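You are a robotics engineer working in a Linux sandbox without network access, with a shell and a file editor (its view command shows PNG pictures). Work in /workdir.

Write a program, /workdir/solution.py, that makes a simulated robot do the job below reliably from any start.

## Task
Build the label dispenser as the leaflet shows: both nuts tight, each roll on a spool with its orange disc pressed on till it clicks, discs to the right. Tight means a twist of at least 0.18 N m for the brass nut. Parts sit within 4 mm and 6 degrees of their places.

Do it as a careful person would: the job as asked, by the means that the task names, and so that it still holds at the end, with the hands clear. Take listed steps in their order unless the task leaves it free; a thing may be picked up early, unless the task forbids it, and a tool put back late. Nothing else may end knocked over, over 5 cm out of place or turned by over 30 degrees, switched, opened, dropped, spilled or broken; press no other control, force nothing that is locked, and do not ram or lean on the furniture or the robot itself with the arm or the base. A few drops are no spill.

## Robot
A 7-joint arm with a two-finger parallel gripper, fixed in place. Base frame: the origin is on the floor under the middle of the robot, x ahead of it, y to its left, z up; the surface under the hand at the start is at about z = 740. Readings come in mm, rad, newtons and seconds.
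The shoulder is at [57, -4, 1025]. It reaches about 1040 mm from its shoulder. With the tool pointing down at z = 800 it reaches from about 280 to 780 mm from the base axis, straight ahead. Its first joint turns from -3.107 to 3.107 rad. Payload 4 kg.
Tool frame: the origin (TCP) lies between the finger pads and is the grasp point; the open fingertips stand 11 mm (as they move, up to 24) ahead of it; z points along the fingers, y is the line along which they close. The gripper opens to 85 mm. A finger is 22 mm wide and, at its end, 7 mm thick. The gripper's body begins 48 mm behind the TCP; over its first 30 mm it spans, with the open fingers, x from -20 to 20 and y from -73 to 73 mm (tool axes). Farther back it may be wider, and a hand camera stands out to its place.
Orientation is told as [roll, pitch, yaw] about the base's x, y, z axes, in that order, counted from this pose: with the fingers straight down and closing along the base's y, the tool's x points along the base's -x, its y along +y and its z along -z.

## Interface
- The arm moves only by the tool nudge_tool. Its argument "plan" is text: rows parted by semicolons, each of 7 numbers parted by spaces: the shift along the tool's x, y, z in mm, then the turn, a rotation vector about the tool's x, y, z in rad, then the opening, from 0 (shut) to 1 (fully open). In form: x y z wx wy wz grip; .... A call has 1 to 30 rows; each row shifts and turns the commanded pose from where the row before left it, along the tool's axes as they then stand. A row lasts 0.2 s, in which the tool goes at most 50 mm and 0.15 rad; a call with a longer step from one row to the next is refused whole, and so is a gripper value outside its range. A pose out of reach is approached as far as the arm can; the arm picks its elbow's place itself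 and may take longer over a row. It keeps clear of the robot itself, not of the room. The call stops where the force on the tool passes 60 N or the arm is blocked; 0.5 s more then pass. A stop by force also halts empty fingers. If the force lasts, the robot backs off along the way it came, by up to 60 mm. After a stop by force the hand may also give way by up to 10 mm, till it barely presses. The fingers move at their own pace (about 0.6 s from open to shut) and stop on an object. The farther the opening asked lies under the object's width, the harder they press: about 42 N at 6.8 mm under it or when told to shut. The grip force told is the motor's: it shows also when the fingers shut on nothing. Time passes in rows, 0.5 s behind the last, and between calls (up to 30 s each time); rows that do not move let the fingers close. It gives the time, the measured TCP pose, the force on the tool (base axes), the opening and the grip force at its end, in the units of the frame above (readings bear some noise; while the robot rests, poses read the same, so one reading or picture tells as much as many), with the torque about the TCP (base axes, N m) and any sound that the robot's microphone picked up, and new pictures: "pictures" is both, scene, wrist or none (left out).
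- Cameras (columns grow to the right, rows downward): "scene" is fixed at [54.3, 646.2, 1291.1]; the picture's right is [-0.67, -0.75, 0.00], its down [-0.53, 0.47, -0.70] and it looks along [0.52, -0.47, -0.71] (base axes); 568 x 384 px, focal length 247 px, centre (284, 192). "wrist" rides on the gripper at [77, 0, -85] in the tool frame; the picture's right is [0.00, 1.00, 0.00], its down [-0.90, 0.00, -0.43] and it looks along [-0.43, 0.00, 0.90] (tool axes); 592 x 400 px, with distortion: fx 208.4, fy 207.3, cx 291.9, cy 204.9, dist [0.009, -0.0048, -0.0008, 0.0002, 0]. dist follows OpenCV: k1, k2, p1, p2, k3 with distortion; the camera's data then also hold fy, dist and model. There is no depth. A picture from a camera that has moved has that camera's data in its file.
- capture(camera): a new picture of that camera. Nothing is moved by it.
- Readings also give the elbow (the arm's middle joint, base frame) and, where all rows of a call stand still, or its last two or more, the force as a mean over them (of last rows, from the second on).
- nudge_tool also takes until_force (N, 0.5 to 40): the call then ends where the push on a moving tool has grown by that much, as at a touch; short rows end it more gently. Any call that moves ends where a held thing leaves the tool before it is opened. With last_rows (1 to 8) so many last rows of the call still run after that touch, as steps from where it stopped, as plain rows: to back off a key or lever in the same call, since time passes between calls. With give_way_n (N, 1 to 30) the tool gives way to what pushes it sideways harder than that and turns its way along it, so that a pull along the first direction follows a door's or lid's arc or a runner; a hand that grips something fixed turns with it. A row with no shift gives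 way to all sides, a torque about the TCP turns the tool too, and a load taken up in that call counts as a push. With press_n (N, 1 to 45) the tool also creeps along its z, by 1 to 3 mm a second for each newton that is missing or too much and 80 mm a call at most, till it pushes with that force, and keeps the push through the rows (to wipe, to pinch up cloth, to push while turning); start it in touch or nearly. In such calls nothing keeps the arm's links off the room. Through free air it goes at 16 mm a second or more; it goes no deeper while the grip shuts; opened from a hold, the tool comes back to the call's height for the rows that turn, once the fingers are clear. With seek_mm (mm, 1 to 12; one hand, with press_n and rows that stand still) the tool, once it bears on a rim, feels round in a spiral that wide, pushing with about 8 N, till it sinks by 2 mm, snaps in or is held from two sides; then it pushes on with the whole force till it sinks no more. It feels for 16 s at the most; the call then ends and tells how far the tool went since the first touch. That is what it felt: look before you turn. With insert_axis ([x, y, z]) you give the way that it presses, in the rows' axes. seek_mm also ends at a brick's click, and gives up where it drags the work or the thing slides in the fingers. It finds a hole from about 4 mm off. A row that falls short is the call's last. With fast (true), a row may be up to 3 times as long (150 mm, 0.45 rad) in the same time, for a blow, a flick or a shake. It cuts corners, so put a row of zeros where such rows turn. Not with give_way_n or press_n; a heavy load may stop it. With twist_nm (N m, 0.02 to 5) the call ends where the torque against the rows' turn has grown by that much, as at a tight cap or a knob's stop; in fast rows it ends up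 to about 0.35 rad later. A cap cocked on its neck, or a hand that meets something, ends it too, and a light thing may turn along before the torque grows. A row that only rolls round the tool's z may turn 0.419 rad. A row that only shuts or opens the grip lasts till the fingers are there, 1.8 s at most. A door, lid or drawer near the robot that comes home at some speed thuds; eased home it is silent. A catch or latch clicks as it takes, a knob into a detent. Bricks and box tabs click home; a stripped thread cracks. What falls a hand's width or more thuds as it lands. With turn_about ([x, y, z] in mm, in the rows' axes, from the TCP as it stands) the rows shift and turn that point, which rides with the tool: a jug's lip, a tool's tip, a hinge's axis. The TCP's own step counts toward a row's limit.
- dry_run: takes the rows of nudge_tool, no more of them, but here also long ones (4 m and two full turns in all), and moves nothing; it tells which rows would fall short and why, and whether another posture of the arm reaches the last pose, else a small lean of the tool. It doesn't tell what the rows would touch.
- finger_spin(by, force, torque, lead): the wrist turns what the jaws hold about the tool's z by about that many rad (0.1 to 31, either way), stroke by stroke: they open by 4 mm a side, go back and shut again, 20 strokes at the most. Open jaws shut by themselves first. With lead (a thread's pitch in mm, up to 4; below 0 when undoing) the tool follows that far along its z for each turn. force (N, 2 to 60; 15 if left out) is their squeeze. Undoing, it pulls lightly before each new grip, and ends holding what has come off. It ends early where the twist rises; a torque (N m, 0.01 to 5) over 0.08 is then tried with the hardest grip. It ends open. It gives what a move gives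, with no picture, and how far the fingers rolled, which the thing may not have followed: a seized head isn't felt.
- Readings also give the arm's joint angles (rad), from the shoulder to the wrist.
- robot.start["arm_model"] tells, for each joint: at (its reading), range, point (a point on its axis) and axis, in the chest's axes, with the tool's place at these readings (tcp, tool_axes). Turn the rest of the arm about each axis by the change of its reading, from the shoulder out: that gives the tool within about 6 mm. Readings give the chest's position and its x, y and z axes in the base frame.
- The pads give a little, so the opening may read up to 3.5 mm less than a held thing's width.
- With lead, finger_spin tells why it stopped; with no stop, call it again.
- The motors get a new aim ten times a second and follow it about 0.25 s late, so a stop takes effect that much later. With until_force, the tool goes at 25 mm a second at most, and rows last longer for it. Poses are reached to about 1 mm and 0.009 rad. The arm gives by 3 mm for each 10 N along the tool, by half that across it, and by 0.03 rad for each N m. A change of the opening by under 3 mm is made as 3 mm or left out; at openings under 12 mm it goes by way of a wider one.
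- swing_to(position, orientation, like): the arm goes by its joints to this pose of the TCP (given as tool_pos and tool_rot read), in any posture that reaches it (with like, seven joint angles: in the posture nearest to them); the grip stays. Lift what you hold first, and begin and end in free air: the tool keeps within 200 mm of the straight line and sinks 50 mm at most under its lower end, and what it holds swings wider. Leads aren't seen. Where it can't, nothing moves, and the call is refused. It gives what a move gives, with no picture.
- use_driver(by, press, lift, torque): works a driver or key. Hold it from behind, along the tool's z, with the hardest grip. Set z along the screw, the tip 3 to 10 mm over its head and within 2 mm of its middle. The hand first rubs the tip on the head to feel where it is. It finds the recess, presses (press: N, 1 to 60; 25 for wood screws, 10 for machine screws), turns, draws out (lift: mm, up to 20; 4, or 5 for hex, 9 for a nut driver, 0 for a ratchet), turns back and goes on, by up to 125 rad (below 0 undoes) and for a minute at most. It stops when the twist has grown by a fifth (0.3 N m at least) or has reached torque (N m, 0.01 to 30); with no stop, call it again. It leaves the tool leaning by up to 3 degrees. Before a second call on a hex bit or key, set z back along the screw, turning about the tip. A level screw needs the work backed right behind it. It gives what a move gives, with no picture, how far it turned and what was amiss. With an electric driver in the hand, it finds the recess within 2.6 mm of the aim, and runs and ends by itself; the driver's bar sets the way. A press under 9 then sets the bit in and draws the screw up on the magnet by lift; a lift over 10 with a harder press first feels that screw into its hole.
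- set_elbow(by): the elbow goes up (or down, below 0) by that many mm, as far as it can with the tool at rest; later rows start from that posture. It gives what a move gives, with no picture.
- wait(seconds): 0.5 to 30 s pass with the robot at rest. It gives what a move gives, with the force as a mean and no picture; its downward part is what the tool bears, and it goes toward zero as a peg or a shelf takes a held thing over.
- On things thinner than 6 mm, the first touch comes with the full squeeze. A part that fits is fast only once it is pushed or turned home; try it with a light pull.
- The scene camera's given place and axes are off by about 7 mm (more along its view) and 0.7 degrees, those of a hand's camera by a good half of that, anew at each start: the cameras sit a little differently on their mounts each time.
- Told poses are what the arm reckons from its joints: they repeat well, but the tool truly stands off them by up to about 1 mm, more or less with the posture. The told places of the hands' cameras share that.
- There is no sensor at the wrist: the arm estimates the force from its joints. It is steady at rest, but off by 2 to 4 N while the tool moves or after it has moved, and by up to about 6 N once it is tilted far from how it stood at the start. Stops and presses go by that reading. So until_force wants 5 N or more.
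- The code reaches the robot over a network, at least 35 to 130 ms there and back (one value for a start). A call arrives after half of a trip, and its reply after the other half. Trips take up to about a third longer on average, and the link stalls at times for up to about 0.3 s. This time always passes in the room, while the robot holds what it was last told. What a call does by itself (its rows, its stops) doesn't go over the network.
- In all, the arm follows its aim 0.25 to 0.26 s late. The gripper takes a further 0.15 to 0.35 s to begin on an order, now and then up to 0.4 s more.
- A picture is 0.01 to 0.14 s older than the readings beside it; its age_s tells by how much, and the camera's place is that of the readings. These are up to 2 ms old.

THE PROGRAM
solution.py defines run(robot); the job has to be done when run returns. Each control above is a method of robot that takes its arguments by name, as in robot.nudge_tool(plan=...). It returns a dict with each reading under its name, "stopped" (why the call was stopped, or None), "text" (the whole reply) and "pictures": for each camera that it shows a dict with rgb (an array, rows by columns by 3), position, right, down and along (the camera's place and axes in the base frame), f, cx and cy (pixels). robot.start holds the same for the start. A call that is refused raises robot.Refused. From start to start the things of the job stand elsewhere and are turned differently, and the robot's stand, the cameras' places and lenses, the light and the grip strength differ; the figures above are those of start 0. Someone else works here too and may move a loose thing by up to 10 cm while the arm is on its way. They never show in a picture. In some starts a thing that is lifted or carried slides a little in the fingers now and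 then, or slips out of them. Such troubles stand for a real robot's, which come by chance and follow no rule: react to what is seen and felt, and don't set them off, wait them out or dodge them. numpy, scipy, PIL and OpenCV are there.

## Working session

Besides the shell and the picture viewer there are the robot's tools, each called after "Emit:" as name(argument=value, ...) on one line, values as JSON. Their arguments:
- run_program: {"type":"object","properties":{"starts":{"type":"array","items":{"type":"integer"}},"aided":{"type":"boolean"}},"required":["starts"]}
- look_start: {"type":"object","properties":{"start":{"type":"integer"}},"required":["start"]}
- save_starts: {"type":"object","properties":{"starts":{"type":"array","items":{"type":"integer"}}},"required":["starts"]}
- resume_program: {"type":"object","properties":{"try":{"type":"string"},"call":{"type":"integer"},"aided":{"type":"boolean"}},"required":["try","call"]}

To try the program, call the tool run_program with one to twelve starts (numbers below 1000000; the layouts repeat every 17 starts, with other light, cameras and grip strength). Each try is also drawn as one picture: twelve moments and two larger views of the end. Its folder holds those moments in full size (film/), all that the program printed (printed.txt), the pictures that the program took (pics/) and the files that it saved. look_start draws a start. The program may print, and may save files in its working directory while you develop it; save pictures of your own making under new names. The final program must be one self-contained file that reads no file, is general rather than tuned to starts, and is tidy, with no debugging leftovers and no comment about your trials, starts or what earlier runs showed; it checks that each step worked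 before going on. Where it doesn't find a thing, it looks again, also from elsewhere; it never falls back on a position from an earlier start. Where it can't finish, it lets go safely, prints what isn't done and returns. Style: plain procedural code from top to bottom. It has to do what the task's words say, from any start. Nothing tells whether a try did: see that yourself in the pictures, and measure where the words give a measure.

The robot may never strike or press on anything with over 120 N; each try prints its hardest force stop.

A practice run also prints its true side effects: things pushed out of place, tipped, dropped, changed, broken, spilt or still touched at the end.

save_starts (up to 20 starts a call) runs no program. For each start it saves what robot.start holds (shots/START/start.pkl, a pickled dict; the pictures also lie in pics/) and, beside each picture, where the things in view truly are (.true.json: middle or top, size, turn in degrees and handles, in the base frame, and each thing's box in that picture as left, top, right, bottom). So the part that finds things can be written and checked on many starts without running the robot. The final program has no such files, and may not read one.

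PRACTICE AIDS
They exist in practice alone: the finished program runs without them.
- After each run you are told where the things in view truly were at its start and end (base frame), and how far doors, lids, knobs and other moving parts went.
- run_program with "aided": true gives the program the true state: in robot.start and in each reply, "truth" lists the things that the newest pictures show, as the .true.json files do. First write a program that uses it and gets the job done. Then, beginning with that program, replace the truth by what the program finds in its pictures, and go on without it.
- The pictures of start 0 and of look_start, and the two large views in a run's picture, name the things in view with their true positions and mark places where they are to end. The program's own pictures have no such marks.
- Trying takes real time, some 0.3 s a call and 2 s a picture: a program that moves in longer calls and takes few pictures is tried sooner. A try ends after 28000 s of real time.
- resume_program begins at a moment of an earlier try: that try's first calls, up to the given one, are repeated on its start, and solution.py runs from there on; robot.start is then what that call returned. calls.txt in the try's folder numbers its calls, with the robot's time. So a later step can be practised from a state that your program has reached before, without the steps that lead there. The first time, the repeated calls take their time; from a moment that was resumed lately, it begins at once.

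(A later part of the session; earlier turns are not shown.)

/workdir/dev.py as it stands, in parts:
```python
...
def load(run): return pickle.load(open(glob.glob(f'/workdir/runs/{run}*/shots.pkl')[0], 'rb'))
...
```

```bash
cd /workdir && cat src/g_grips.py src/h_skills.py src/y_start.py; cat x2.py x3.py; cat dev.py
```

```text
# ---------------------------------------------------------------- choosing a grip

ROUND = np.arange(0, 2 * np.pi, np.pi / 24)

# Per kind: the width between the fingers, the room they get beside it, the spot that they grip (toward the camera,
# up) and the lowest they may reach in the part's frame, the camera's azimuths, and the hand's tilts in degrees.
GRIPS = {
    "plate": (14.0, 9, (0, 44), 29, (np.pi / 2, -np.pi / 2), (0, 10, 18, 26, 34, 42, 50)),
    "bar": (20.0, 10, (10, 8), 1.8, (0, np.pi), (20,)),
    "nut": (28.5, 10, (0, 9.5), 2.5, ROUND, (0, 7, 14, 20)),
    "rod": (10.0, 10, (4, 0), -7.5, (0, np.pi), (14, 22)),
    "spool": (24.4, 12, (0, 28), 15, ROUND, (0, 12, 24, 36, 46)),
    "roll": (51.6, 11, (0, 27), 13, ROUND, (0, 12, 22, 32, 42, 50)),
    "disc": (58.0, 10, (0, 14), 5, ROUND, (0, 8, 16, 24)),
    "unit": (51.6, 15, (0, 28.5), 13.5, ROUND, (58, 62, 66)),
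}


def grip_data(part):
    return GRIPS[part["kind"].split()[-1]]


def grips(part):
    """Tool poses in the part's frame, in sets that the part's symmetry makes alike."""
    width, _, (out, up), low, azimuths, tilts = grip_data(part)
    for tilt in np.radians(tilts):
        depth = (up - low - 11 * np.sin(tilt)) / np.cos(tilt)
        alike = [hand(out * level(a) + up * Z, a, tilt * np.cross(level(a), Z)) @ pose((depth - fingertip(width)) * Z)
                 for a in azimuths]
        if "rod" in part["kind"]:
            alike = [pose(turn=roll * X) @ G for G in alike for roll in (0, -0.12, 0.12, -0.24, 0.24)]
        yield from [[G] for G in alike] if part["kind"] == "plate" else [alike]


def map_ground():
    """How far each 10 mm cell of the table lies from the ground between the robot and the job's parts.
    Whatever else stands on the table stands beyond that ground."""
    unknown = np.ones((260, 260), np.uint8)
    for part in S["parts"]:
        points = np.vstack([features(pieces_of(part), "edges")[:, :2], S["shoulder"][:2]])
        cv2.fillConvexPoly(unknown, cv2.convexHull(np.int32(points / 10 + 130)), 0)
    S["ground"] = 10 * cv2.distanceTransform(unknown, cv2.DIST_L2, 5)


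def arm_strain(T):
    """How near the arm comes to its limits with the tool at T and the elbow up."""
    arm = arm_to(T)
    reach = norm(arm)
    if not NEAREST <= reach <= FARTHEST + 1:
        return np.inf
    side = level(heading(arm) + np.pi / 2)
    forearm = apply(pose(turn=np.arccos((reach ** 2 + 314 ** 2 - 421 ** 2) / (2 * 314 * reach)) * side), arm / reach)
    bend = np.arccos(np.clip(forearm @ T[:3, 2], -1, 1))
    swivel = np.arctan2(T[:3, 2] @ side, T[:3, 2] @ np.cross(side, forearm))
    lean, azimuth = lean_and_azimuth(T)
    roll = abs(wrap(azimuth - heading(arm)))
    return (1.5 * norm(lean) + 0.3 * roll + 20 * max(roll - 2.2, 0) + 40 * max(bend - 1.8, 0) + 5 * max(0.35 - bend, 0)
            + 6 * max(abs(swivel) - 1.9, 0) + 0.02 * max(reach - 680, 0))


def obstacle_points(place, but):
    pieces = around(place, but, 400)
    points = np.vstack([features(pieces, "edges")[:, :3], features(pieces, "skin")[:, :3]]) if pieces else np.zeros((0, 3))
    points = points[(np.linalg.norm(points - place, axis=1) < 230) & (points[:, 2] > TABLE + 3)]
    return points[np.unique(np.int32(points // 4), axis=0, return_index=True)[1]]


def room(T, opening, points):
    """The least gap between the points and the hand as it is lowered to T."""
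    boxes = np.array(hand_boxes(opening), np.float32)
    tips = np.vstack([apply(T, corners(*box)) for box in boxes])
    points = points[points[:, 2] > tips[:, 2].min() - 12]
    local = np.float32(np.vstack([apply(inv(T), points - rise * Z) for rise in (0, 15, 35)]))
    gaps = [20.0, tips[64:, 2].min() - TABLE - 3]
    for i, (low, high) in enumerate(boxes):
        outside = np.maximum(low - local, local - high)
        outside = outside[outside.max(1) < 20]
        if len(outside):
            gap = np.linalg.norm(np.maximum(outside, 0), axis=1) + np.minimum(outside.max(1), 0)
            gaps.append(gap.min() - (3 if i >= 8 else 0))
    return min(gaps)


def exposure(T):
    """How far the hand reaches out over unknown ground, low down."""
    tips = np.vstack([apply(T, corners(*box)) for box in hand_boxes(40)[3:]])
    cells = np.clip(np.int32(tips[:, :2] / 10 + 130), 0, 259)
    return max(0, (S["ground"][cells[:, 1], cells[:, 0]] - 0.4 * (tips[:, 2] - TABLE)).max())


def easiest(tools, opening, points, pivot=None):
    """(cost, index) of the easiest of the tool poses. With a pivot, the hand may lean about it to get there."""
    rough = []
    for T in tools:
        leant = T if pivot is None else within_reach(T, pivot)
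        rough.append((arm_strain(leant) + 40 * norm(turn_of(inv(T) @ leant)) + 0.08 * exposure(leant), leant))
    best = (np.inf, 0)
    for index in np.argsort([cost for cost, _ in rough]):
        cost, T = rough[index]
        if cost < best[0]:
            gap = room(T, opening, points)
            best = min(best, (cost + (12 * np.exp(-gap / 3) if gap > 0 else 25 - 3 * gap), index))
    return best


def choose_grip(part, aim):
    """(cost, grip, grips alike) for taking the part from where it is to aim."""
    width, spare = grip_data(part)[:2]
    here, there = obstacle_points(part["T"][:3, 3], part), obstacle_points(aim[:3, 3], part)
    best = (np.inf, None, None)
    for alike in grips(part):
        cost, index = easiest([part["T"] @ G for G in alike], width + spare, here)
        if cost < best[0]:
            cost += easiest([aim @ G for G in alike], width + 4, there, aim[:3, 3])[0]
            if cost < best[0]:
                best = (cost, alike[index], alike)
    return best


# ---------------------------------------------------------------- keeping track

def base():
    return S["parts"][0]["T"]


def follow_base(view):
    """Brings the base's pose, and that of all that is built on it, up to date."""
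    old = base()
    built = [part for part in S["parts"] if part.get("built")]
    model = BASE + [(name, inv(old) @ T) for part in built for name, T in pieces_of(part)]
    others = pieces_of(S["held"]) if S["held"] else ()
    new, quality = fit([view], model, old, (3, 3, 0, 0, 0, 0.015), others=others, reach=8)
    log('base', xyz(new) - xyz(old), round(quality, 2))
    if quality < 0.3:
        raise Trouble("the base is not where it was")
    for part in [S["parts"][0], *built]:
        part["T"] = new @ inv(old) @ part["T"]


def seen_again(view, part):
    """Fits a loose part where it was, or else seeks it close by. Tells whether the view shows it."""
    kind, place = part["kind"], part["T"][:3, 3]
    T, score = judge([view], kind, part["T"], around(place, part))
    log('again', kind, xyz(T) - xyz(part['T']), round(score, 2))
    if score < (0.25 if kind == "steel rod" else SURE):
        score, T = (candidates([view], kind, 1, part, place, 130) or [(0, None)])[0]
        log('sought', round(score, 2), None if T is None else xyz(T))
        if score < SURE:
            return False
    part["T"] = T
    return True


def vantage(part, grip):
    """A pose for looking at a part, turned as the grip is."""
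    length = np.ptp(features(KINDS[part["kind"]][0], "edges")[:, :3], axis=0).max()
    T = part["T"] @ grip @ pose((-20, 0, -45 - 0.3 * length))
    return within_reach(overhead(T), part["T"][:3, 3])


# ---------------------------------------------------------------- taking and placing

def take(part, aim):
    """Looks at the part, grips it in a way that suits its aim, and lifts it."""
    width, spare = grip_data(part)[:2]
    for _ in range(4):
        cost, grip, alike = choose_grip(part, aim)
        log('take', part['kind'], xyz(part['T']), 'cost', round(cost, 1))
        if grip is None:
            raise Trouble(f"the {part['kind']} is out of reach")
        before = part["T"]
        travel(vantage(part, grip), OPEN)
        if not seen_again(look(), part):
            raise Trouble(f"the {part['kind']} is not where it was")
        if norm((part["T"] - before)[:3, 3]) < 4 and norm(turn_of(inv(before) @ part["T"])) < 0.08:
            break
    T = part["T"] @ grip
    top = obstacle_points(T[:3, 3], None)
    top = top[np.linalg.norm(top[:, :2] - T[:2, 3], axis=1) < 70, 2].max()
    above = shifted(T, (top + 6 - apply(T, corners(*hand_boxes(width)[0]))[:, 2].min()) * Z)
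    move(overhead(T), width + spare)
    move(above, within=1.0)
    left = lower(T, step=5)
    log('left', round(left, 1), 'off', round(off(T), 1))
    if left > 2.5:
        raise Trouble(f"the fingers met something at the {part['kind']}")
    set_fingers(0)
    if not width - 5 < S["width"] < width + 2:
        raise Trouble(f"the {part['kind']} is not between the fingers")
    S.update({"held": part, "grip": grip, "alike": alike, "in hand": inv(grip), "gripped width": S["width"]})


def feel_in_hand(view):
    """Measures how the held part sits between the fingers."""
    part, tool = S["held"], view["tool"]
    T, model = tool @ S["in hand"], KINDS[part["kind"]][0]
    spot = tool @ pose((fingertip(S["width"]) - 10) * Z)
    new, quality = fit([view], model, T, (3, 1, 3, 0, 0.06, 0.01), spot, reach=8)
    change = inv(spot) @ new @ inv(T) @ spot
    log('in hand', part['kind'], change[:3, 3], np.degrees(turn_of(change)), round(quality, 2))
    part["T"], S["in hand"] = new, inv(tool) @ new


def bring(aim, gap, follow):
    """Carries the held part to gap above aim(), checks part and place by picture, and lines them up.
    Gives the tool's pose with the part at its aim."""
    part = S["held"]
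    points = obstacle_points(aim()[:3, 3], part)
    index = easiest([aim() @ G for G in S["alike"]], S["width"] + 6, points, aim()[:3, 3])[1]
    twin = S["alike"][index] @ inv(S["grip"])

    def seat():
        return within_reach(aim() @ twin @ inv(S["in hand"]), aim()[:3, 3])

    travel(shifted(seat(), (gap + 12) * Z))
    view = look()
    feel_in_hand(view)
    follow(view)
    move(shifted(seat(), gap * Z), within=0.5)
    return seat()


def let_go(spare=6):
    """Opens the fingers a little and draws them up and clear."""
    part = S["held"]
    part["T"] = S["tool"] @ S["in hand"]
    set_fingers(grip_data(part)[0] + spare)
    S["held"] = None
    rise(35)


def confirm(part, aim, within=3.0):
    """Checks by picture that the part lies at its aim."""
    T = overhead(S["tool"] @ pose((-20, 0, -25)))
    travel(within_reach(T, aim[:3, 3]), OPEN)
    view = look()
    model = KINDS[part["kind"]][0]
    T, quality = fit([view], model, aim, (4, 4, 4, 0.03, 0.03, 0.03), others=around(aim[:3, 3], part), reach=8)
    log('confirm', part['kind'], (inv(aim) @ T)[:3, 3], np.degrees(turn_of(inv(aim) @ T)), round(quality, 2))
    part["T"] = aim


def build_in(part, place, gap):
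    """Takes a part and sets it down at its place in the base's frame."""
    def aim():
        return base() @ place

    take(part, aim())
    seat = bring(aim, gap, follow_base)
    left = lower(seat, 4.0)
    log('seated', part['kind'], round(left, 2))
    let_go()
    confirm(part, aim())
    part.update(done=True, built=True)


# ---------------------------------------------------------------- the job

def survey():
    """Finds the base, sets up the hand's camera on it, and takes stock of the parts around it."""
    B = base_in(make_view(S["robot"].start["pictures"]["scene"]), (400, 100), 800)
    back, views = heading(B[:3, 1]), []
    for x, y, height, turn in ((0, -20, 220, 0), (-270, 20, 200, 0), (-240, -200, 170, 0), (0, -180, 170, 0),
                               (-40, 0, 140, 1.5), (40, 0, 140, -1.5), (290, 50, 220, 0), (290, -130, 220, 0)):
        views.append(look_over(apply(B, (x, y, 0)), height, back + turn))
    B = base_in(views[0], B[:3, 3], 80)
    B = calibrate(views, pose((*B[:2, 3], TABLE), heading(B[:3, 0]) * Z))
    S["parts"] = [dict(kind="base", T=B, done=True)]
    take_stock(views)
    map_ground()
    log('mount', S['mount'][:3, 3], np.degrees(turn_of(S['mount'])), [(p['kind'], round(p.get('score', 0), 2)) for p in S['parts']])


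def begin(robot):
    S.update(robot=robot, mount=np.eye(4), opening=OPEN, held=None, parts=[])
    note(robot.start)
    joints = robot.start["arm_model"]["point"]
    S["shoulder"] = np.array(robot.start["chest position"]) + (*joints[0][:2], joints[1][2])


def handiest(kind, aim):
    return min(parts(kind, False), key=lambda part: choose_grip(part, aim)[0])


def run(robot):
    begin(robot); survey(); keep('surveyed')
    for x in SLOTS[::-1]:
        place = pose((x, 0, SLOT_FLOOR))
        build_in(handiest("plate", base() @ place), place, 18 - SLOT_FLOOR + 5)
    keep('plates')
    build_in(parts("bar")[0], pose((0, STUD_Y, SLOT_FLOOR + 13.5)), 30)
    keep('bar')
def run(robot):
    restore(robot, '/workdir/runs/011_start17/bar.pkl')
    for p in S['parts']:
        if p.get('built'): p['T'] = shifted(p['T'], 2.2*Z)
    aim = lambda: base() @ pose((STUD_X, STUD_Y, STUD_TOP))
    nut = handiest('nut', aim())
    take(nut, aim())
    S['alike'] = [G for G in S['alike'] if abs(wrap(lean_and_azimuth(aim() @ G)[1] - outward(aim()[:3, 3]) - 1.5)) < 0.1]
    seat = bring(aim, 4, follow_base)
    log('left', lower(seat, 8, step=1.5)); pic('nut'); keep('nut')
    for i in range(2):
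        nudge([S['aim'] @ pose(turn=0.25*k*Z) for k in range(1, 7)], press_n=4); pic('nut')
    r = note(robot.finger_spin(by=6.3, lead=1.25)); pic('nut')
    r = note(robot.finger_spin(by=6.3, lead=1.25)); pic('nut')
import glob, pickle, os
for _f in sorted(glob.glob('/workdir/src/[a-y]_*.py')): exec(compile(open(_f).read(), _f, 'exec'))
np.set_printoptions(suppress=True, precision=2, linewidth=170)
def load(run): return pickle.load(open(glob.glob(f'/workdir/runs/{run}*/shots.pkl')[0], 'rb'))
def over(view, model, T, sc=3, crop=None, others=(), gamma=0.7):
    im = cv2.resize((255*(view['rgb'][:, :, ::-1]/255.)**gamma).astype('uint8'), None, fx=sc, fy=sc, interpolation=cv2.INTER_CUBIC)
    e = outline(placed(model, T), camera(view)[:3, 3], others); a = project(view, e[:, :3]); fr = sample(view['free'], a) > 0.9 if len(a) else []
    b = project(view, e[:, :3] + e[:, 3:]*0.3) - a; b /= np.linalg.norm(b, axis=1, keepdims=True) + 1e-9; a = (a + 0.5)*sc - 0.5
    for q, t, f in zip(a, b, fr):
        if abs(q).max() < 5000: cv2.line(im, tuple(np.int32(np.round((q - t*1.5)*16))), tuple(np.int32(np.round((q + t*1.5)*16))), (0, 0, 255) if f else (255, 0, 0), 1, cv2.LINE_AA, 4)
    if crop and len(a):
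        w, h = crop if isinstance(crop, tuple) else (crop, crop); half = np.array([w, h])//2
        c = np.clip(np.median(a, 0).astype(int), half, np.array(im.shape[1::-1]) - half); im = im[c[1]-half[1]:c[1]+half[1], c[0]-half[0]:c[0]+half[0]]
    return im.copy()
def label(im, t): cv2.putText(im, str(t), (3, 14), 0, 0.45, (0, 255, 255), 1); return im
def out(ims, cols, f='/workdir/tmp/a.png'):
    h = max(i.shape[0] for i in ims); w = max(i.shape[1] for i in ims)
    ims = [cv2.copyMakeBorder(i, 0, h-i.shape[0], 0, w-i.shape[1], cv2.BORDER_CONSTANT) for i in ims]
    while len(ims) % cols: ims.append(np.zeros_like(ims[0]))
    cv2.imwrite(f, np.vstack([np.hstack(ims[i:i+cols]) for i in range(0, len(ims), cols)]))
def one(name): return [(name, np.eye(4))]
def at(x, y, z, yaw=0): return pose((x, y, z), np.radians(yaw)*Z)
def xyz(T): return np.r_[T[:3, 3], np.degrees(heading(T[:3, 0]))]
def tune(name, make, P, cases, steps=(0.8, 0.4, 0.2, 0.1), spread=(1, 1, 0, 0, 0, 0)):
    """cases: [views, T, others]"""
    P = dict(P)
    def score(P):
        SHAPES[name] = make(**P); tot = 0; n = 0
        for views, T, others in cases:
            for v in views:
                s = scan(v, one(name), T, 3, others)
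                if s: tot += (s['strength']*np.exp(-0.5*(s['offset']/0.6)**2)).max(1).sum(); n += len(s['at'])
        return tot/n
    for st in steps:
        SHAPES[name] = make(**P)
        for c in cases: c[1], q = fit(c[0], one(name), c[1], spread, others=c[2], reach=4)
        best = score(P)
        for rep in range(2):
            for k in P:
                for d in (st, -st):
                    while True:
                        Q = dict(P); Q[k] = round(Q[k] + d, 2); s = score(Q)
                        if s > best: best, P = s, Q
                        else: break
    SHAPES[name] = make(**P); print(name, round(best, 3), P, [xyz(c[1]) for c in cases]); return P
import json, time
def truth(s): return json.load(open(f'/workdir/shots/{s % 17}/pics/000_scene.true.json'))['things']
def shots(run, start=''):
    f = open(sorted(glob.glob(f'/workdir/runs/{int(run):03d}_start{start if start != "" else "*"}/shots.pkl'))[0], 'rb'); o = []
    while True:
        try: o.append(pickle.load(f))
        except EOFError: return o
def vw(s): return make_view(s['pic'], s['width'])
def plain(s, sc=1.0, t=''):
    return label(cv2.resize((255*(s['pic']['rgb'][:, :, ::-1]/255.)**0.75).astype('uint8'), None, fx=sc, fy=sc, interpolation=cv2.INTER_AREA if sc < 1 else cv2.INTER_CUBIC), t)
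```

View /workdir/start0/pics/000_scene.png

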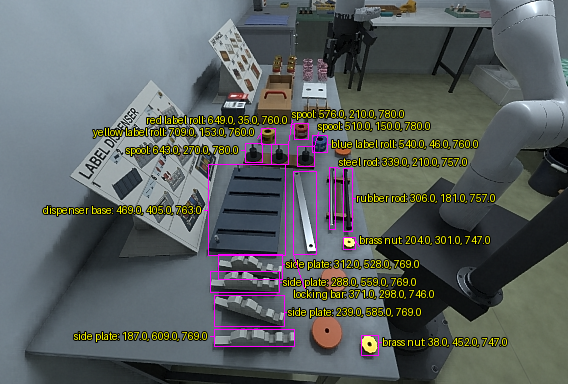

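```bash
cd /workdir && ls runs runs/013* pics | head -60; cat runs/013*/log.txt | cut -c1-260; python - <<'E'
import json
t=json.load(open('/workdir/shots/0/pics/000_scene.true.json'))
for x in t['things']: print(x)
E
```

```text
pics:

runs:
002_start1
003_start0
004_start0
005_start0
006_start0
007_start0
008_start17
008_start28
009_start28
010_start17
010_start19
010_start20
010_start21
010_start23
010_start24
010_start25
010_start26
010_start27
010_start29
010_start30
010_start32
011_start17
012_start17
013_start17

runs/013_start17:
calls.txt
film
film.png
log.txt
nut.pkl
pics
printed.txt
shots.pkl
solution.py
take nut [205.59 301.29 740.     0.  ] cost 0.9
#1 take>travel 10  t170 [209.5, 281.1, 845.8] F [1.1, 1.9, 0.0] M [-0.24, 0.07, 0.03] w 85.3 0.0 q [ 1.6  0.4  0.6  2.2 -0.4  0.6  1.1]  
#2 take>look PIC 0
again nut [-1.41  0.29  0.    0.  ] 0.45
#3 take>move 2  t171 [203.5, 301.8, 845.7] F [3.0, 0.1, 0.9] M [0.0, 0.27, 0.1] w 38.4 0.1 q [ 1.6  0.4  0.6  2.2 -0.4  0.7  1. ]  
#4 take>move 3  t172 [205.0, 301.1, 792.8] F [0.2, 0.5, 1.8] M [-0.04, -0.04, 0.09] w 38.4 0.1 q [ 1.5  0.6  0.5  2.2 -0.6  0.5  1.1]  
#5 take>move 1  t173 [203.2, 302.6, 794.8] F [0.5, 0.8, 0.3] M [-0.08, -0.1, -0.02] w 38.4 0.0 q [ 1.5  0.5  0.5  2.2 -0.6  0.5  1.1]  
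#6 take>move 1  t174 [204.2, 301.7, 793.9] F [-0.9, 1.1, 1.0] M [-0.09, -0.3, 0.03] w 38.4 0.1 q [ 1.5  0.5  0.5  2.2 -0.6  0.5  1.1]  
#7 take>lower 7 {'until_force': 6} t176 [204.6, 301.0, 765.8] F [2.0, 1.8, 0.2] M [-0.18, 0.2, -0.01] w 38.4 0.0 q [ 1.4  0.6  0.4  2.2 -0.7  0.4  1.2]  
left 0.1 off 0.3
#8 take>set_fingers 1  t177 [204.6, 301.0, 765.7] F [1.9, 1.7, 0.5] M [-0.2, 0.17, -0.01] w 29.3 34.0 q [ 1.4  0.6  0.4  2.2 -0.7  0.4  1.2]  
#9 bring>travel 17  t181 [611.2, 351.1, 861.3] F [1.8, 1.3, -0.7] M [-0.26, 0.13, -0.01] w 29.3 34.0 q [ 0.7  1.   0.5  0.9 -0.4  1.3  1.7]  
#10 bring>travel>move 2  t182 [611.3, 351.3, 827.2] F [2.8, 0.9, 0.1] M [-0.09, 0.4, 0.18] w 29.3 33.9 q [ 0.7  1.   0.5  0.9 -0.4  1.3  1.7]  
#11 bring>look PIC 1
in hand nut [-0.32 -0.1   1.91] [ 0.   -0.35 -0.03] 0.68
base [0.24 0.62 0.   0.1 ] 0.32
#12 bring>move 1  t183 [611.1, 352.5, 816.6] F [1.8, 1.4, -0.2] M [-0.21, 0.17, 0.14] w 29.3 33.5 q [ 0.7  1.1  0.5  0.9 -0.4  1.2  1.7]  
#13 lower 9 {'until_force': 6} t185 [611.6, 351.3, 807.3] F [1.7, -0.3, -5.1] M [-0.25, 0.14, 0.2] w 29.3 33.4 q [ 0.7  1.1  0.5  0.9 -0.4  1.2  1.7] stopped in row 9: the force on the tool changed by as much as was asked; the commanded pose now lies on the ro
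left -5.332838130562891
#14 pic PIC 2
TRUTH [{'centre': [38.0, 452.0, 747.0], 'yaw': 39.0, 'tilt': 0}, {'centre': [611.0, 352.0, 789.0], 'yaw': -64.0, 'tilt': 0}]
KEPT nut after call 14
#15  6 {'press_n': 4} t188 [612.0, 353.6, 811.1] F [2.6, 0.7, 3.3] M [-0.18, 0.1, -0.01] w 29.3 34.4 q [ 0.8  1.1  0.7  0.9 -0.6  1.3  0.3]  
#16 pic PIC 3
TRUTH [{'centre': [38.0, 452.0, 747.0], 'yaw': 39.0, 'tilt': 0}, {'centre': [613.0, 354.0, 793.0], 'yaw': -150.0, 'tilt': 1}]
#17  6 {'press_n': 4} t191 [610.7, 352.9, 806.6] F [0.1, -1.3, 4.3] M [-0.18, 0.11, 0.03] w 29.3 33.0 q [ 0.9  1.2  0.9  0.9 -0.8  1.3 -1.1]  
#18 pic PIC 4
TRUTH [{'centre': [38.0, 452.0, 747.0], 'yaw': 39.0, 'tilt': 0}, {'centre': [611.0, 353.0, 789.0], 'yaw': 125.0, 'tilt': 0}]
#19  finger_spin {'by': 6.3, 'lead': 1.25} t223 [611.2, 352.6, 804.8] F [1.4, 1.6, 0.0] M [-0.34, 0.07, 0.03] w 44.0 0.0 q [ 0.7  1.1  0.5  0.9 -0.4  1.2 -1.3]  
#20 pic PIC 5
TRUTH [{'centre': [38.0, 452.0, 747.0], 'yaw': 39.0, 'tilt': 0}, {'centre': [611.0, 353.0, 787.0], 'yaw': 125.0, 'tilt': 0}]
#21  finger_spin {'by': 6.3, 'lead': 1.25} t255 [611.4, 351.9, 803.2] F [0.6, 1.9, 0.8] M [-0.33, -0.02, -0.03] w 44.0 0.2 q [ 0.7  1.1  0.3  0.9 -0.3  1.2 -1.4]  
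#22 pic PIC 6
TRUTH [{'centre': [38.0, 452.0, 747.0], 'yaw': 39.0, 'tilt': 0}, {'centre': [611.0, 353.0, 786.0], 'yaw': 125.0, 'tilt': 0}]
real 153 cpu 1
{'name': 'dispenser base', 'centre': [469.0, 405.0, 763.0], 'size': [310.0, 170.0, 45.0], 'yaw': -45.0, 'tilt': 0, 'foot_top_z': [740.0, 785.0], 'box': [208, 164, 285, 255]}
{'name': 'side plate', 'centre': [187.0, 609.0, 769.0], 'size': [14.0, 150.0, 58.0], 'yaw': -41.0, 'tilt': 0, 'foot_top_z': [740.0, 798.0], 'box': [214, 329, 294, 346]}
{'name': 'side plate', 'centre': [239.0, 585.0, 769.0], 'size': [14.0, 150.0, 58.0], 'yaw': -57.0, 'tilt': 0, 'foot_top_z': [740.0, 798.0], 'box': [214, 295, 284, 326]}
{'name': 'side plate', 'centre': [288.0, 559.0, 769.0], 'size': [14.0, 150.0, 58.0], 'yaw': -45.0, 'tilt': 0, 'foot_top_z': [740.0, 798.0], 'box': [210, 271, 279, 292]}
{'name': 'side plate', 'centre': [312.0, 528.0, 769.0], 'size': [14.0, 150.0, 58.0], 'yaw': -52.0, 'tilt': 0, 'foot_top_z': [740.0, 798.0], 'box': [218, 254, 282, 279]}
{'name': 'locking bar', 'centre': [371.0, 298.0, 746.0], 'size': [304.0, 20.0, 12.0], 'yaw': -36.0, 'tilt': 0, 'foot_top_z': [740.0, 752.0], 'box': [293, 171, 316, 254]}
{'name': 'steel rod', 'centre': [339.0, 210.0, 757.0], 'size': [16.0, 16.0, 238.0], 'yaw': 41.0, 'tilt': 90, 'foot_top_z': [748.0, 766.0], 'box': [329, 167, 335, 229]}
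{'name': 'rubber rod', 'centre': [306.0, 181.0, 757.0], 'size': [16.0, 16.0, 238.0], 'yaw': 41.0, 'tilt': 90, 'foot_top_z': [748.0, 766.0], 'box': [343, 168, 352, 231]}
{'name': 'spool', 'centre': [510.0, 150.0, 780.0], 'size': [58.0, 58.0, 66.0], 'yaw': -48.0, 'tilt': 0, 'foot_top_z': [747.0, 813.0], 'box': [297, 146, 314, 166]}
{'name': 'red label roll', 'centre': [649.0, 35.0, 760.0], 'size': [51.0, 51.0, 40.0], 'yaw': 129.0, 'tilt': 0, 'foot_top_z': [740.0, 780.0], 'box': [294, 123, 308, 139]}
{'name': 'spool', 'centre': [576.0, 210.0, 780.0], 'size': [58.0, 58.0, 66.0], 'yaw': -48.0, 'tilt': 0, 'foot_top_z': [747.0, 813.0], 'box': [271, 144, 288, 164]}
{'name': 'yellow label roll', 'centre': [709.0, 153.0, 760.0], 'size': [51.0, 51.0, 40.0], 'yaw': 80.0, 'tilt': 0, 'foot_top_z': [740.0, 780.0], 'box': [261, 128, 275, 144]}
{'name': 'spool', 'centre': [643.0, 270.0, 780.0], 'size': [58.0, 58.0, 66.0], 'yaw': -48.0, 'tilt': 0, 'foot_top_z': [747.0, 813.0], 'box': [245, 143, 262, 162]}
{'name': 'blue label roll', 'centre': [540.0, 46.0, 760.0], 'size': [51.0, 51.0, 40.0], 'yaw': 162.0, 'tilt': 0, 'foot_top_z': [740.0, 780.0], 'box': [312, 135, 327, 152]}
{'name': 'brass nut', 'centre': [38.0, 452.0, 747.0], 'size': [29.0, 29.0, 15.0], 'yaw': 39.0, 'tilt': 0, 'foot_top_z': [740.0, 755.0], 'box': [361, 335, 378, 355]}
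{'name': 'brass nut', 'centre': [204.0, 301.0, 747.0], 'size': [29.0, 29.0, 15.0], 'yaw': -89.0, 'tilt': 0, 'foot_top_z': [740.0, 755.0], 'box': [343, 237, 355, 249]}
```

```bash
cd /workdir && ls -lt tmp | head -50; ls runs/003_start0 runs/004_start0 runs/002_start1 runs/00[3-4]*/pics
```

```text
total 10752
-rw-r--r-- 1 agent agent 1290257 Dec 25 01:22 a.png
-rw-r--r-- 1 agent agent    1257 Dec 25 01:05 o1.txt
-rw-r--r-- 1 agent agent    1290 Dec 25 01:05 o2.txt
-rw-r--r-- 1 agent agent    4110 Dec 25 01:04 parts24.pkl
-rw-r--r-- 1 agent agent    4110 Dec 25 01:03 parts32.pkl
-rw-r--r-- 1 agent agent    4110 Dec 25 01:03 parts23.pkl
-rw-r--r-- 1 agent agent    4110 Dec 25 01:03 parts30.pkl
-rw-r--r-- 1 agent agent    4110 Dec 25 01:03 parts21.pkl
-rw-r--r-- 1 agent agent    4110 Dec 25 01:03 parts29.pkl
-rw-r--r-- 1 agent agent    4110 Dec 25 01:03 parts20.pkl
-rw-r--r-- 1 agent agent    4110 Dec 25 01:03 parts27.pkl
-rw-r--r-- 1 agent agent    4110 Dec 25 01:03 parts19.pkl
-rw-r--r-- 1 agent agent    3926 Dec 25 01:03 parts26.pkl
-rw-r--r-- 1 agent agent    4110 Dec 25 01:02 parts17.pkl
-rw-r--r-- 1 agent agent    4110 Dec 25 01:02 parts25.pkl
-rw-r--r-- 1 agent agent  139331 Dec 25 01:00 res_rub.pkl
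-rw-r--r-- 1 agent agent    4010 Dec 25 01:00 cal10.pkl
-rw-r--r-- 1 agent agent  145884 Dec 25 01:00 res_pla.pkl
-rw-r--r-- 1 agent agent     316 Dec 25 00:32 cal0.pkl
-rw-r--r-- 1 agent agent 1176525 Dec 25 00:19 c.png
-rw-r--r-- 1 agent agent 2388086 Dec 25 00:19 b.png
-rw-r--r-- 1 agent agent 2617263 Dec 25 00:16 all1.png
-rw-r--r-- 1 agent agent 3123083 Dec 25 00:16 all0.png
runs/002_start1:
pics

runs/003_start0:
calls.txt
film
film.png
pics
printed.txt
shots.pkl
solution.py

runs/003_start0/pics:
000_scene.json
000_scene.png
000_wrist.json
000_wrist.png
002_wrist.json
002_wrist.png
004_wrist.json
004_wrist.png
007_wrist.json
007_wrist.png
009_wrist.json
009_wrist.png

runs/004_start0:
calls.txt
film
film.png
pics
printed.txt
shots.pkl
solution.py

runs/004_start0/pics:
000_scene.json
000_scene.png
000_wrist.json
000_wrist.png
004_wrist.json
004_wrist.png
006_wrist.json
006_wrist.png
008_wrist.json
008_wrist.png
011_wrist.json
011_wrist.png
013_wrist.json
013_wrist.png
015_wrist.json
015_wrist.png
017_wrist.json
017_wrist.png
020_wrist.json
020_wrist.png
022_wrist.json
022_wrist.png
024_wrist.json
024_wrist.png
```

```bash
cd /workdir && python - <<'E'
import cv2,glob,numpy as np
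fs=sorted(glob.glob('runs/003_start0/pics/*wrist.png'))+sorted(glob.glob('runs/004_start0/pics/*wrist.png'))[1:]
ims=[cv2.resize(cv2.imread(f),None,fx=0.5,fy=0.5) for f in fs]
for i,(im,f) in enumerate(zip(ims,fs)): cv2.putText(im,f[5:8]+' '+f[-13:-10],(3,14),0,0.5,(0,255,255),1)
while len(ims)%4: ims.append(ims[0]*0)
cv2.imwrite('tmp/a.png',np.vstack([np.hstack(ims[i:i+4]) for i in range(0,len(ims),4)]))
E
```

```text
(no output)
```

View /workdir/tmp/a.png

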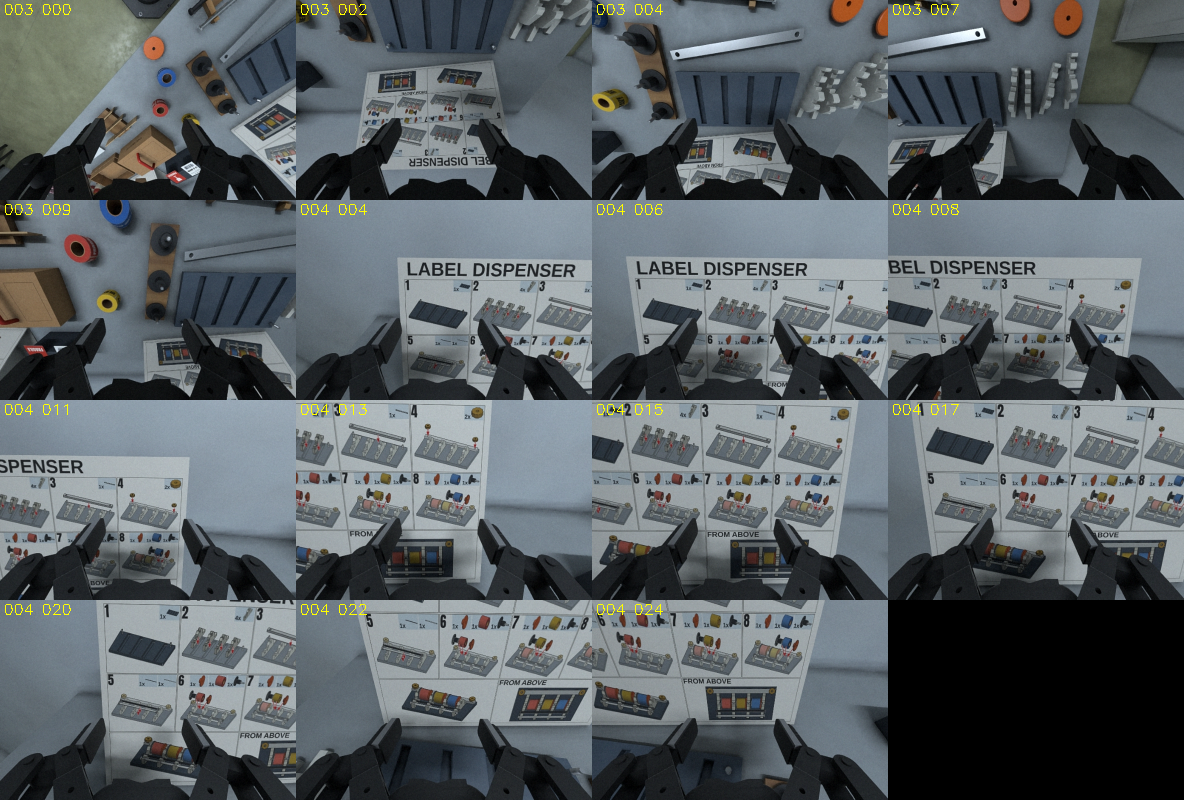

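```bash
cd /workdir && python - <<'E'
import cv2,glob,numpy as np
a=cv2.imread('runs/004_start0/pics/022_wrist.png')[:280,100:592]
b=cv2.imread('runs/004_start0/pics/024_wrist.png')[:280,0:492]
f=lambda x: cv2.resize(np.uint8(255*np.clip(x/170.,0,1)),None,fx=2.4,fy=2.4,interpolation=cv2.INTER_CUBIC)
cv2.imwrite('tmp/a.png',np.vstack([f(a)[:560],f(b)[:560]]))
E
```

```text
(no output)
```

View /workdir/tmp/a.png

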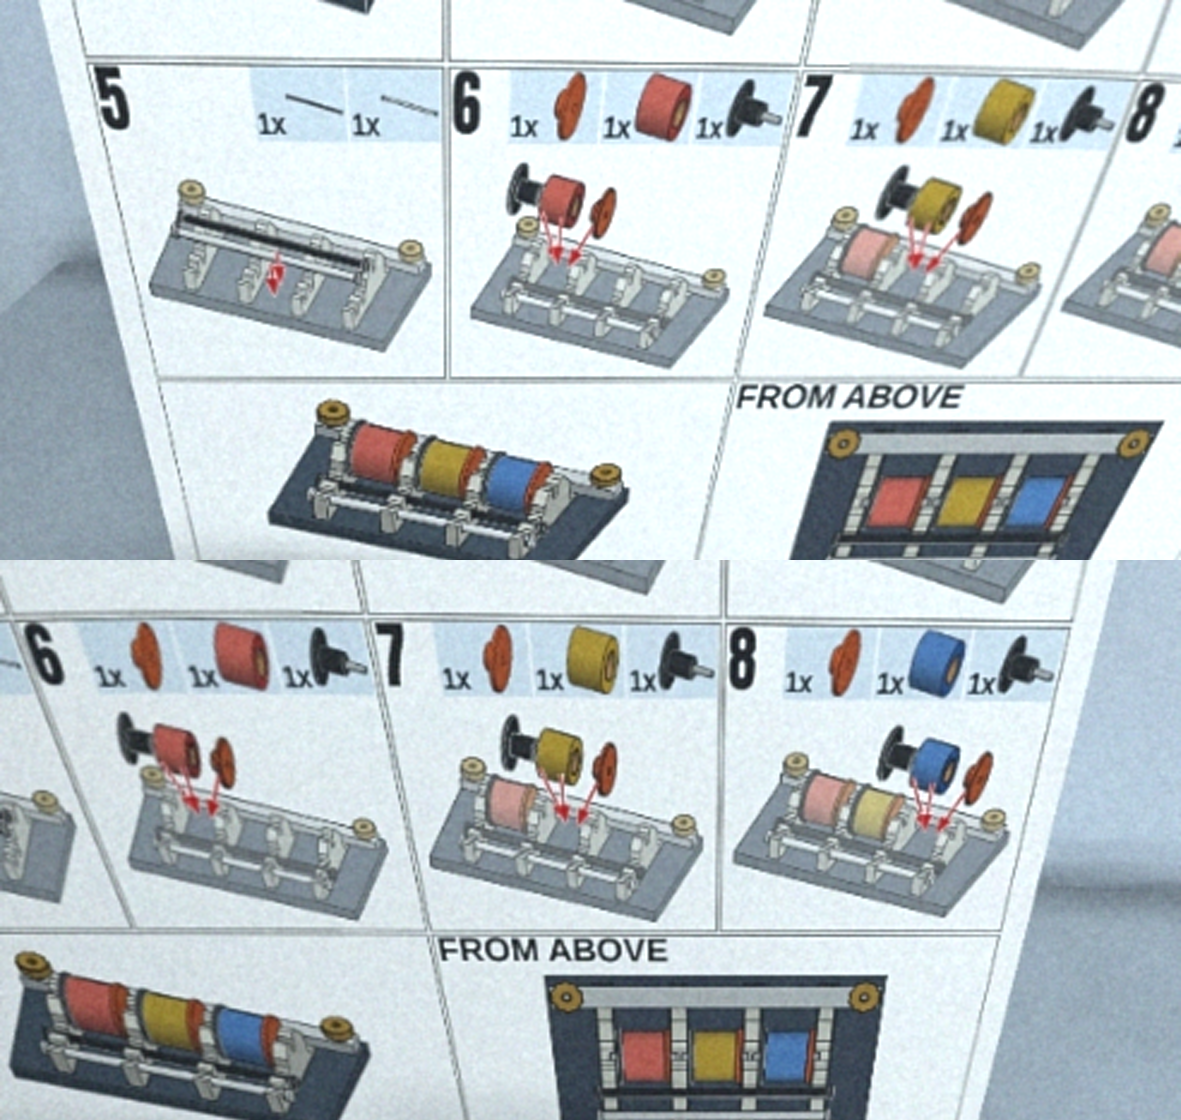

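```bash
cd /workdir && python - <<'E'
import pickle
s=pickle.load(open('shots/0/start.pkl','rb'))
print(s.keys()); print(s['arm_model']['range'])
E
tail -4 runs/013*/calls.txt | cut -c1-400; cat runs/011*/log.txt | cut -c1-200 | sed -n 20,62p
```

```text
dict_keys(['stopped', 'text', 'clock', 'tool_pos', 'tool_rot', 'force', 'wrist_torque', 'gripper_width', 'grasp_force', 'joint angles', 'elbow', 'chest position', 'chest axes', 'pictures', 'arm_model'])
[[-3.05433, 3.05433], [-2.19911, 2.19911], [-3.05433, 3.05433], [0.03491, 2.53073], [-3.05433, 3.05433], [-2.04204, 2.04204], [-3.05433, 3.05433]]
128 223.0 s finger_spin
129 223.0 s capture
130 255.2 s finger_spin
131 255.2 s capture
KEPT surveyed after call 18
take plate [240.69 584.47 740.   -57.55] cost 1.5
#19 build_in>take>travel 17  t56 [223.4, 574.0, 883.1] F [1.4, -1.2, 0.1] M [0.27, 0.1, 0.03] w 85.3 0.0 q [ 1.2  0.8 -0.2  1.1  0.1  1.2 -0.8]  
#20 build_in>take>look PIC 8
again plate [-0.08  0.65  0.    0.07] 0.68
#21 build_in>take>move 2  t57 [240.6, 585.1, 845.6] F [2.2, 1.6, -0.5] M [-0.11, 0.25, 0.06] w 23.2 0.0 q [ 1.2  0.9 -0.2  1.1  0.1  1.1 -0.8]  
#22 build_in>take>move 2  t58 [240.6, 585.2, 828.4] F [2.3, -0.2, 0.3] M [0.04, 0.27, 0.19] w 23.2 0.0 q [ 1.2  0.9 -0.2  1.1  0.1  1.1 -0.8]  
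#23 build_in>take>lower 9 {'until_force': 6} t60 [240.1, 585.3, 793.1] F [1.2, 1.4, -0.7] M [-0.1, -0.05, 0.04] w 23.2 0.0 q [ 1.2  1.  -0.2  1.2  0.1  1.  -0.8]  
left 0.2 off 0.6
#24 build_in>take>set_fingers 1  t62 [240.8, 585.2, 794.0] F [0.9, 1.9, -0.1] M [-0.24, 0.02, -0.03] w 14.0 33.9 q [ 1.2  1.  -0.1  1.2  0.1  1.  -0.8]  
#25 build_in>bring>travel 16  t66 [542.6, 330.5, 887.2] F [1.4, 1.0, 0.0] M [-0.09, 0.1, 0.17] w 14.0 33.6 q [ 0.5  0.8 -0.2  1.2  0.2  1.2  0.1]  
#26 build_in>bring>travel>move 3  t67 [543.5, 330.9, 827.9] F [2.1, 1.2, -0.9] M [-0.18, 0.15, 0.09] w 14.0 33.8 q [ 0.5  0.9 -0.2  1.3  0.2  1.   0.1]  
#27 build_in>bring>look PIC 9
in hand plate [-2.12  0.13  5.03] [-0.    2.66  0.11] 0.73
base [0.03 0.36 0.   0.01] 0.76
#28 build_in>bring>move 2  t68 [544.0, 332.9, 820.9] F [0.6, 1.8, -0.1] M [-0.2, 0.05, 0.12] w 14.0 33.8 q [ 0.5  0.9 -0.2  1.2  0.2  1.1  0.1]  
#29 build_in>bring>move 1  t68 [545.0, 333.9, 820.8] F [0.5, 2.0, -0.6] M [-0.28, -0.08, 0.14] w 14.0 33.7 q [ 0.5  0.9 -0.2  1.2  0.2  1.1  0.1]  
#30 build_in>bring>move 1  t69 [545.1, 333.9, 820.9] F [0.4, 2.0, -0.6] M [-0.29, -0.1, 0.14] w 14.0 34.1 q [ 0.5  0.9 -0.2  1.2  0.2  1.1  0.1]  
#31 build_in>bring>move 1  t70 [545.0, 332.7, 820.6] F [1.1, 1.6, -0.1] M [-0.24, 0.02, 0.16] w 14.0 33.3 q [ 0.5  0.9 -0.2  1.2  0.2  1.1  0.1]  
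#32 build_in>lower 10 {'until_force': 6} t72 [544.6, 333.0, 814.1] F [0.4, 1.5, 0.8] M [-0.27, 0.07, 0.17] w 14.0 34.2 q [ 0.5  0.9 -0.2  1.2  0.2  1.1  0.1] stopped in row 6: the force on the tool ch
seated plate 10.28
#33 build_in>let_go>set_fingers 1  t73 [545.1, 332.8, 814.1] F [1.2, 1.7, 0.8] M [-0.38, 0.13, 0.07] w 20.4 0.0 q [ 0.5  0.9 -0.2  1.2  0.2  1.1  0.1]  
#34 build_in>let_go>rise>move 2  t74 [544.7, 332.2, 849.5] F [1.1, 1.4, 1.0] M [-0.1, 0.1, 0.02] w 20.4 0.0 q [ 0.5  0.9 -0.2  1.2  0.2  1.2  0.1]  
#35 build_in>confirm>travel 4  t75 [532.3, 318.8, 875.5] F [1.6, 0.5, 0.0] M [-0.07, 0.18, 0.0] w 85.3 0.0 q [ 0.5  0.8 -0.2  1.2  0.2  1.2  0.1]  
#36 build_in>confirm>look PIC 10
confirm plate [0.17 0.39 1.12] [-0.33 -0.25  0.11] 0.76
take plate [189.19 608.43 740.   -41.44] cost 1.5
#37 build_in>take>travel 14  t79 [176.7, 594.8, 883.6] F [2.0, 0.4, 0.2] M [-0.06, 0.21, 0.1] w 85.3 0.0 q [ 1.3  0.9 -0.2  1.1  0.2  1.2 -0.6]  
#38 build_in>take>look PIC 11
again plate [-0.63 -0.08  0.    0.01] 0.71
#39 build_in>take>move 2  t80 [188.4, 608.5, 846.2] F [1.2, 1.4, -0.1] M [-0.18, 0.18, 0.15] w 23.2 0.1 q [ 1.3  0.9 -0.2  1.1  0.2  1.2 -0.6]  
#40 build_in>take>move 2  t81 [188.5, 608.5, 828.1] F [1.6, 1.3, -0.2] M [-0.26, 0.11, 0.04] w 23.2 0.0 q [ 1.3  0.9 -0.2  1.1  0.2  1.1 -0.6]  
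#41 build_in>take>lower 9 {'until_force': 6} t84 [188.4, 608.2, 792.4] F [0.8, 2.7, 2.5] M [-0.35, -0.02, 0.22] w 23.2 0.0 q [ 1.3  1.  -0.2  1.1  0.2  1.1 -0.6]  
left -0.5 off 0.6
#42 build_in>take>set_fingers 1  t85 [188.7, 608.6, 792.7] F [1.1, 2.3, 2.3] M [-0.33, 0.06, 0.15] w 14.0 33.7 q [ 1.3  1.  -0.2  1.1  0.2  1.1 -0.6]  
#43 build_in>bring>travel 16  t89 [495.0, 381.3, 888.3] F [2.6, 0.2, 1.2] M [0.07, 0.42, 0.02] w 14.0 33.6 q [ 0.6  0.8 -0.2  1.2  0.2  1.1 -0. ]  
#44 build_in>bring>travel>move 3  t90 [494.1, 379.8, 827.3] F [1.0, 0.7, -0.8] M [-0.1, 0.07, 0.08] w 14.0 33.8 q [ 0.6  0.9 -0.2  1.3  0.2  1.  -0.1]  
#45 build_in>bring>look PIC 12
in hand plate [-0.97  0.15 -0.49] [-0.    0.35 -0.09] 0.76
base [-0.11 -0.29  0.    0.03] 0.63
#46 build_in>bring>move 1  t91 [495.1, 381.6, 815.7] F [2.1, 1.9, 0.0] M [-0.27, 0.11, 0.15] w 14.0 34.1 q [ 0.6  0.9 -0.2  1.3  0.2  1.  -0.1]  
#47 build_in>bring>move 1  t91 [495.1, 379.7, 815.5] F [1.5, 1.2, -0.3] M [-0.12, 0.1, 0.03] w 14.0 33.7 q [ 0.6  0.9 -0.2  1.3  0.2  1.  -0.1]  
#48 build_in>bring>move 1  t92 [495.4, 381.4, 815.2] F [1.2, 1.2, 0.4] M [-0.14, 0.07, 0.02] w 14.0 33.5 q [ 0.6  0.9 -0.2  1.3  0.2  1.  -0.1]  
```

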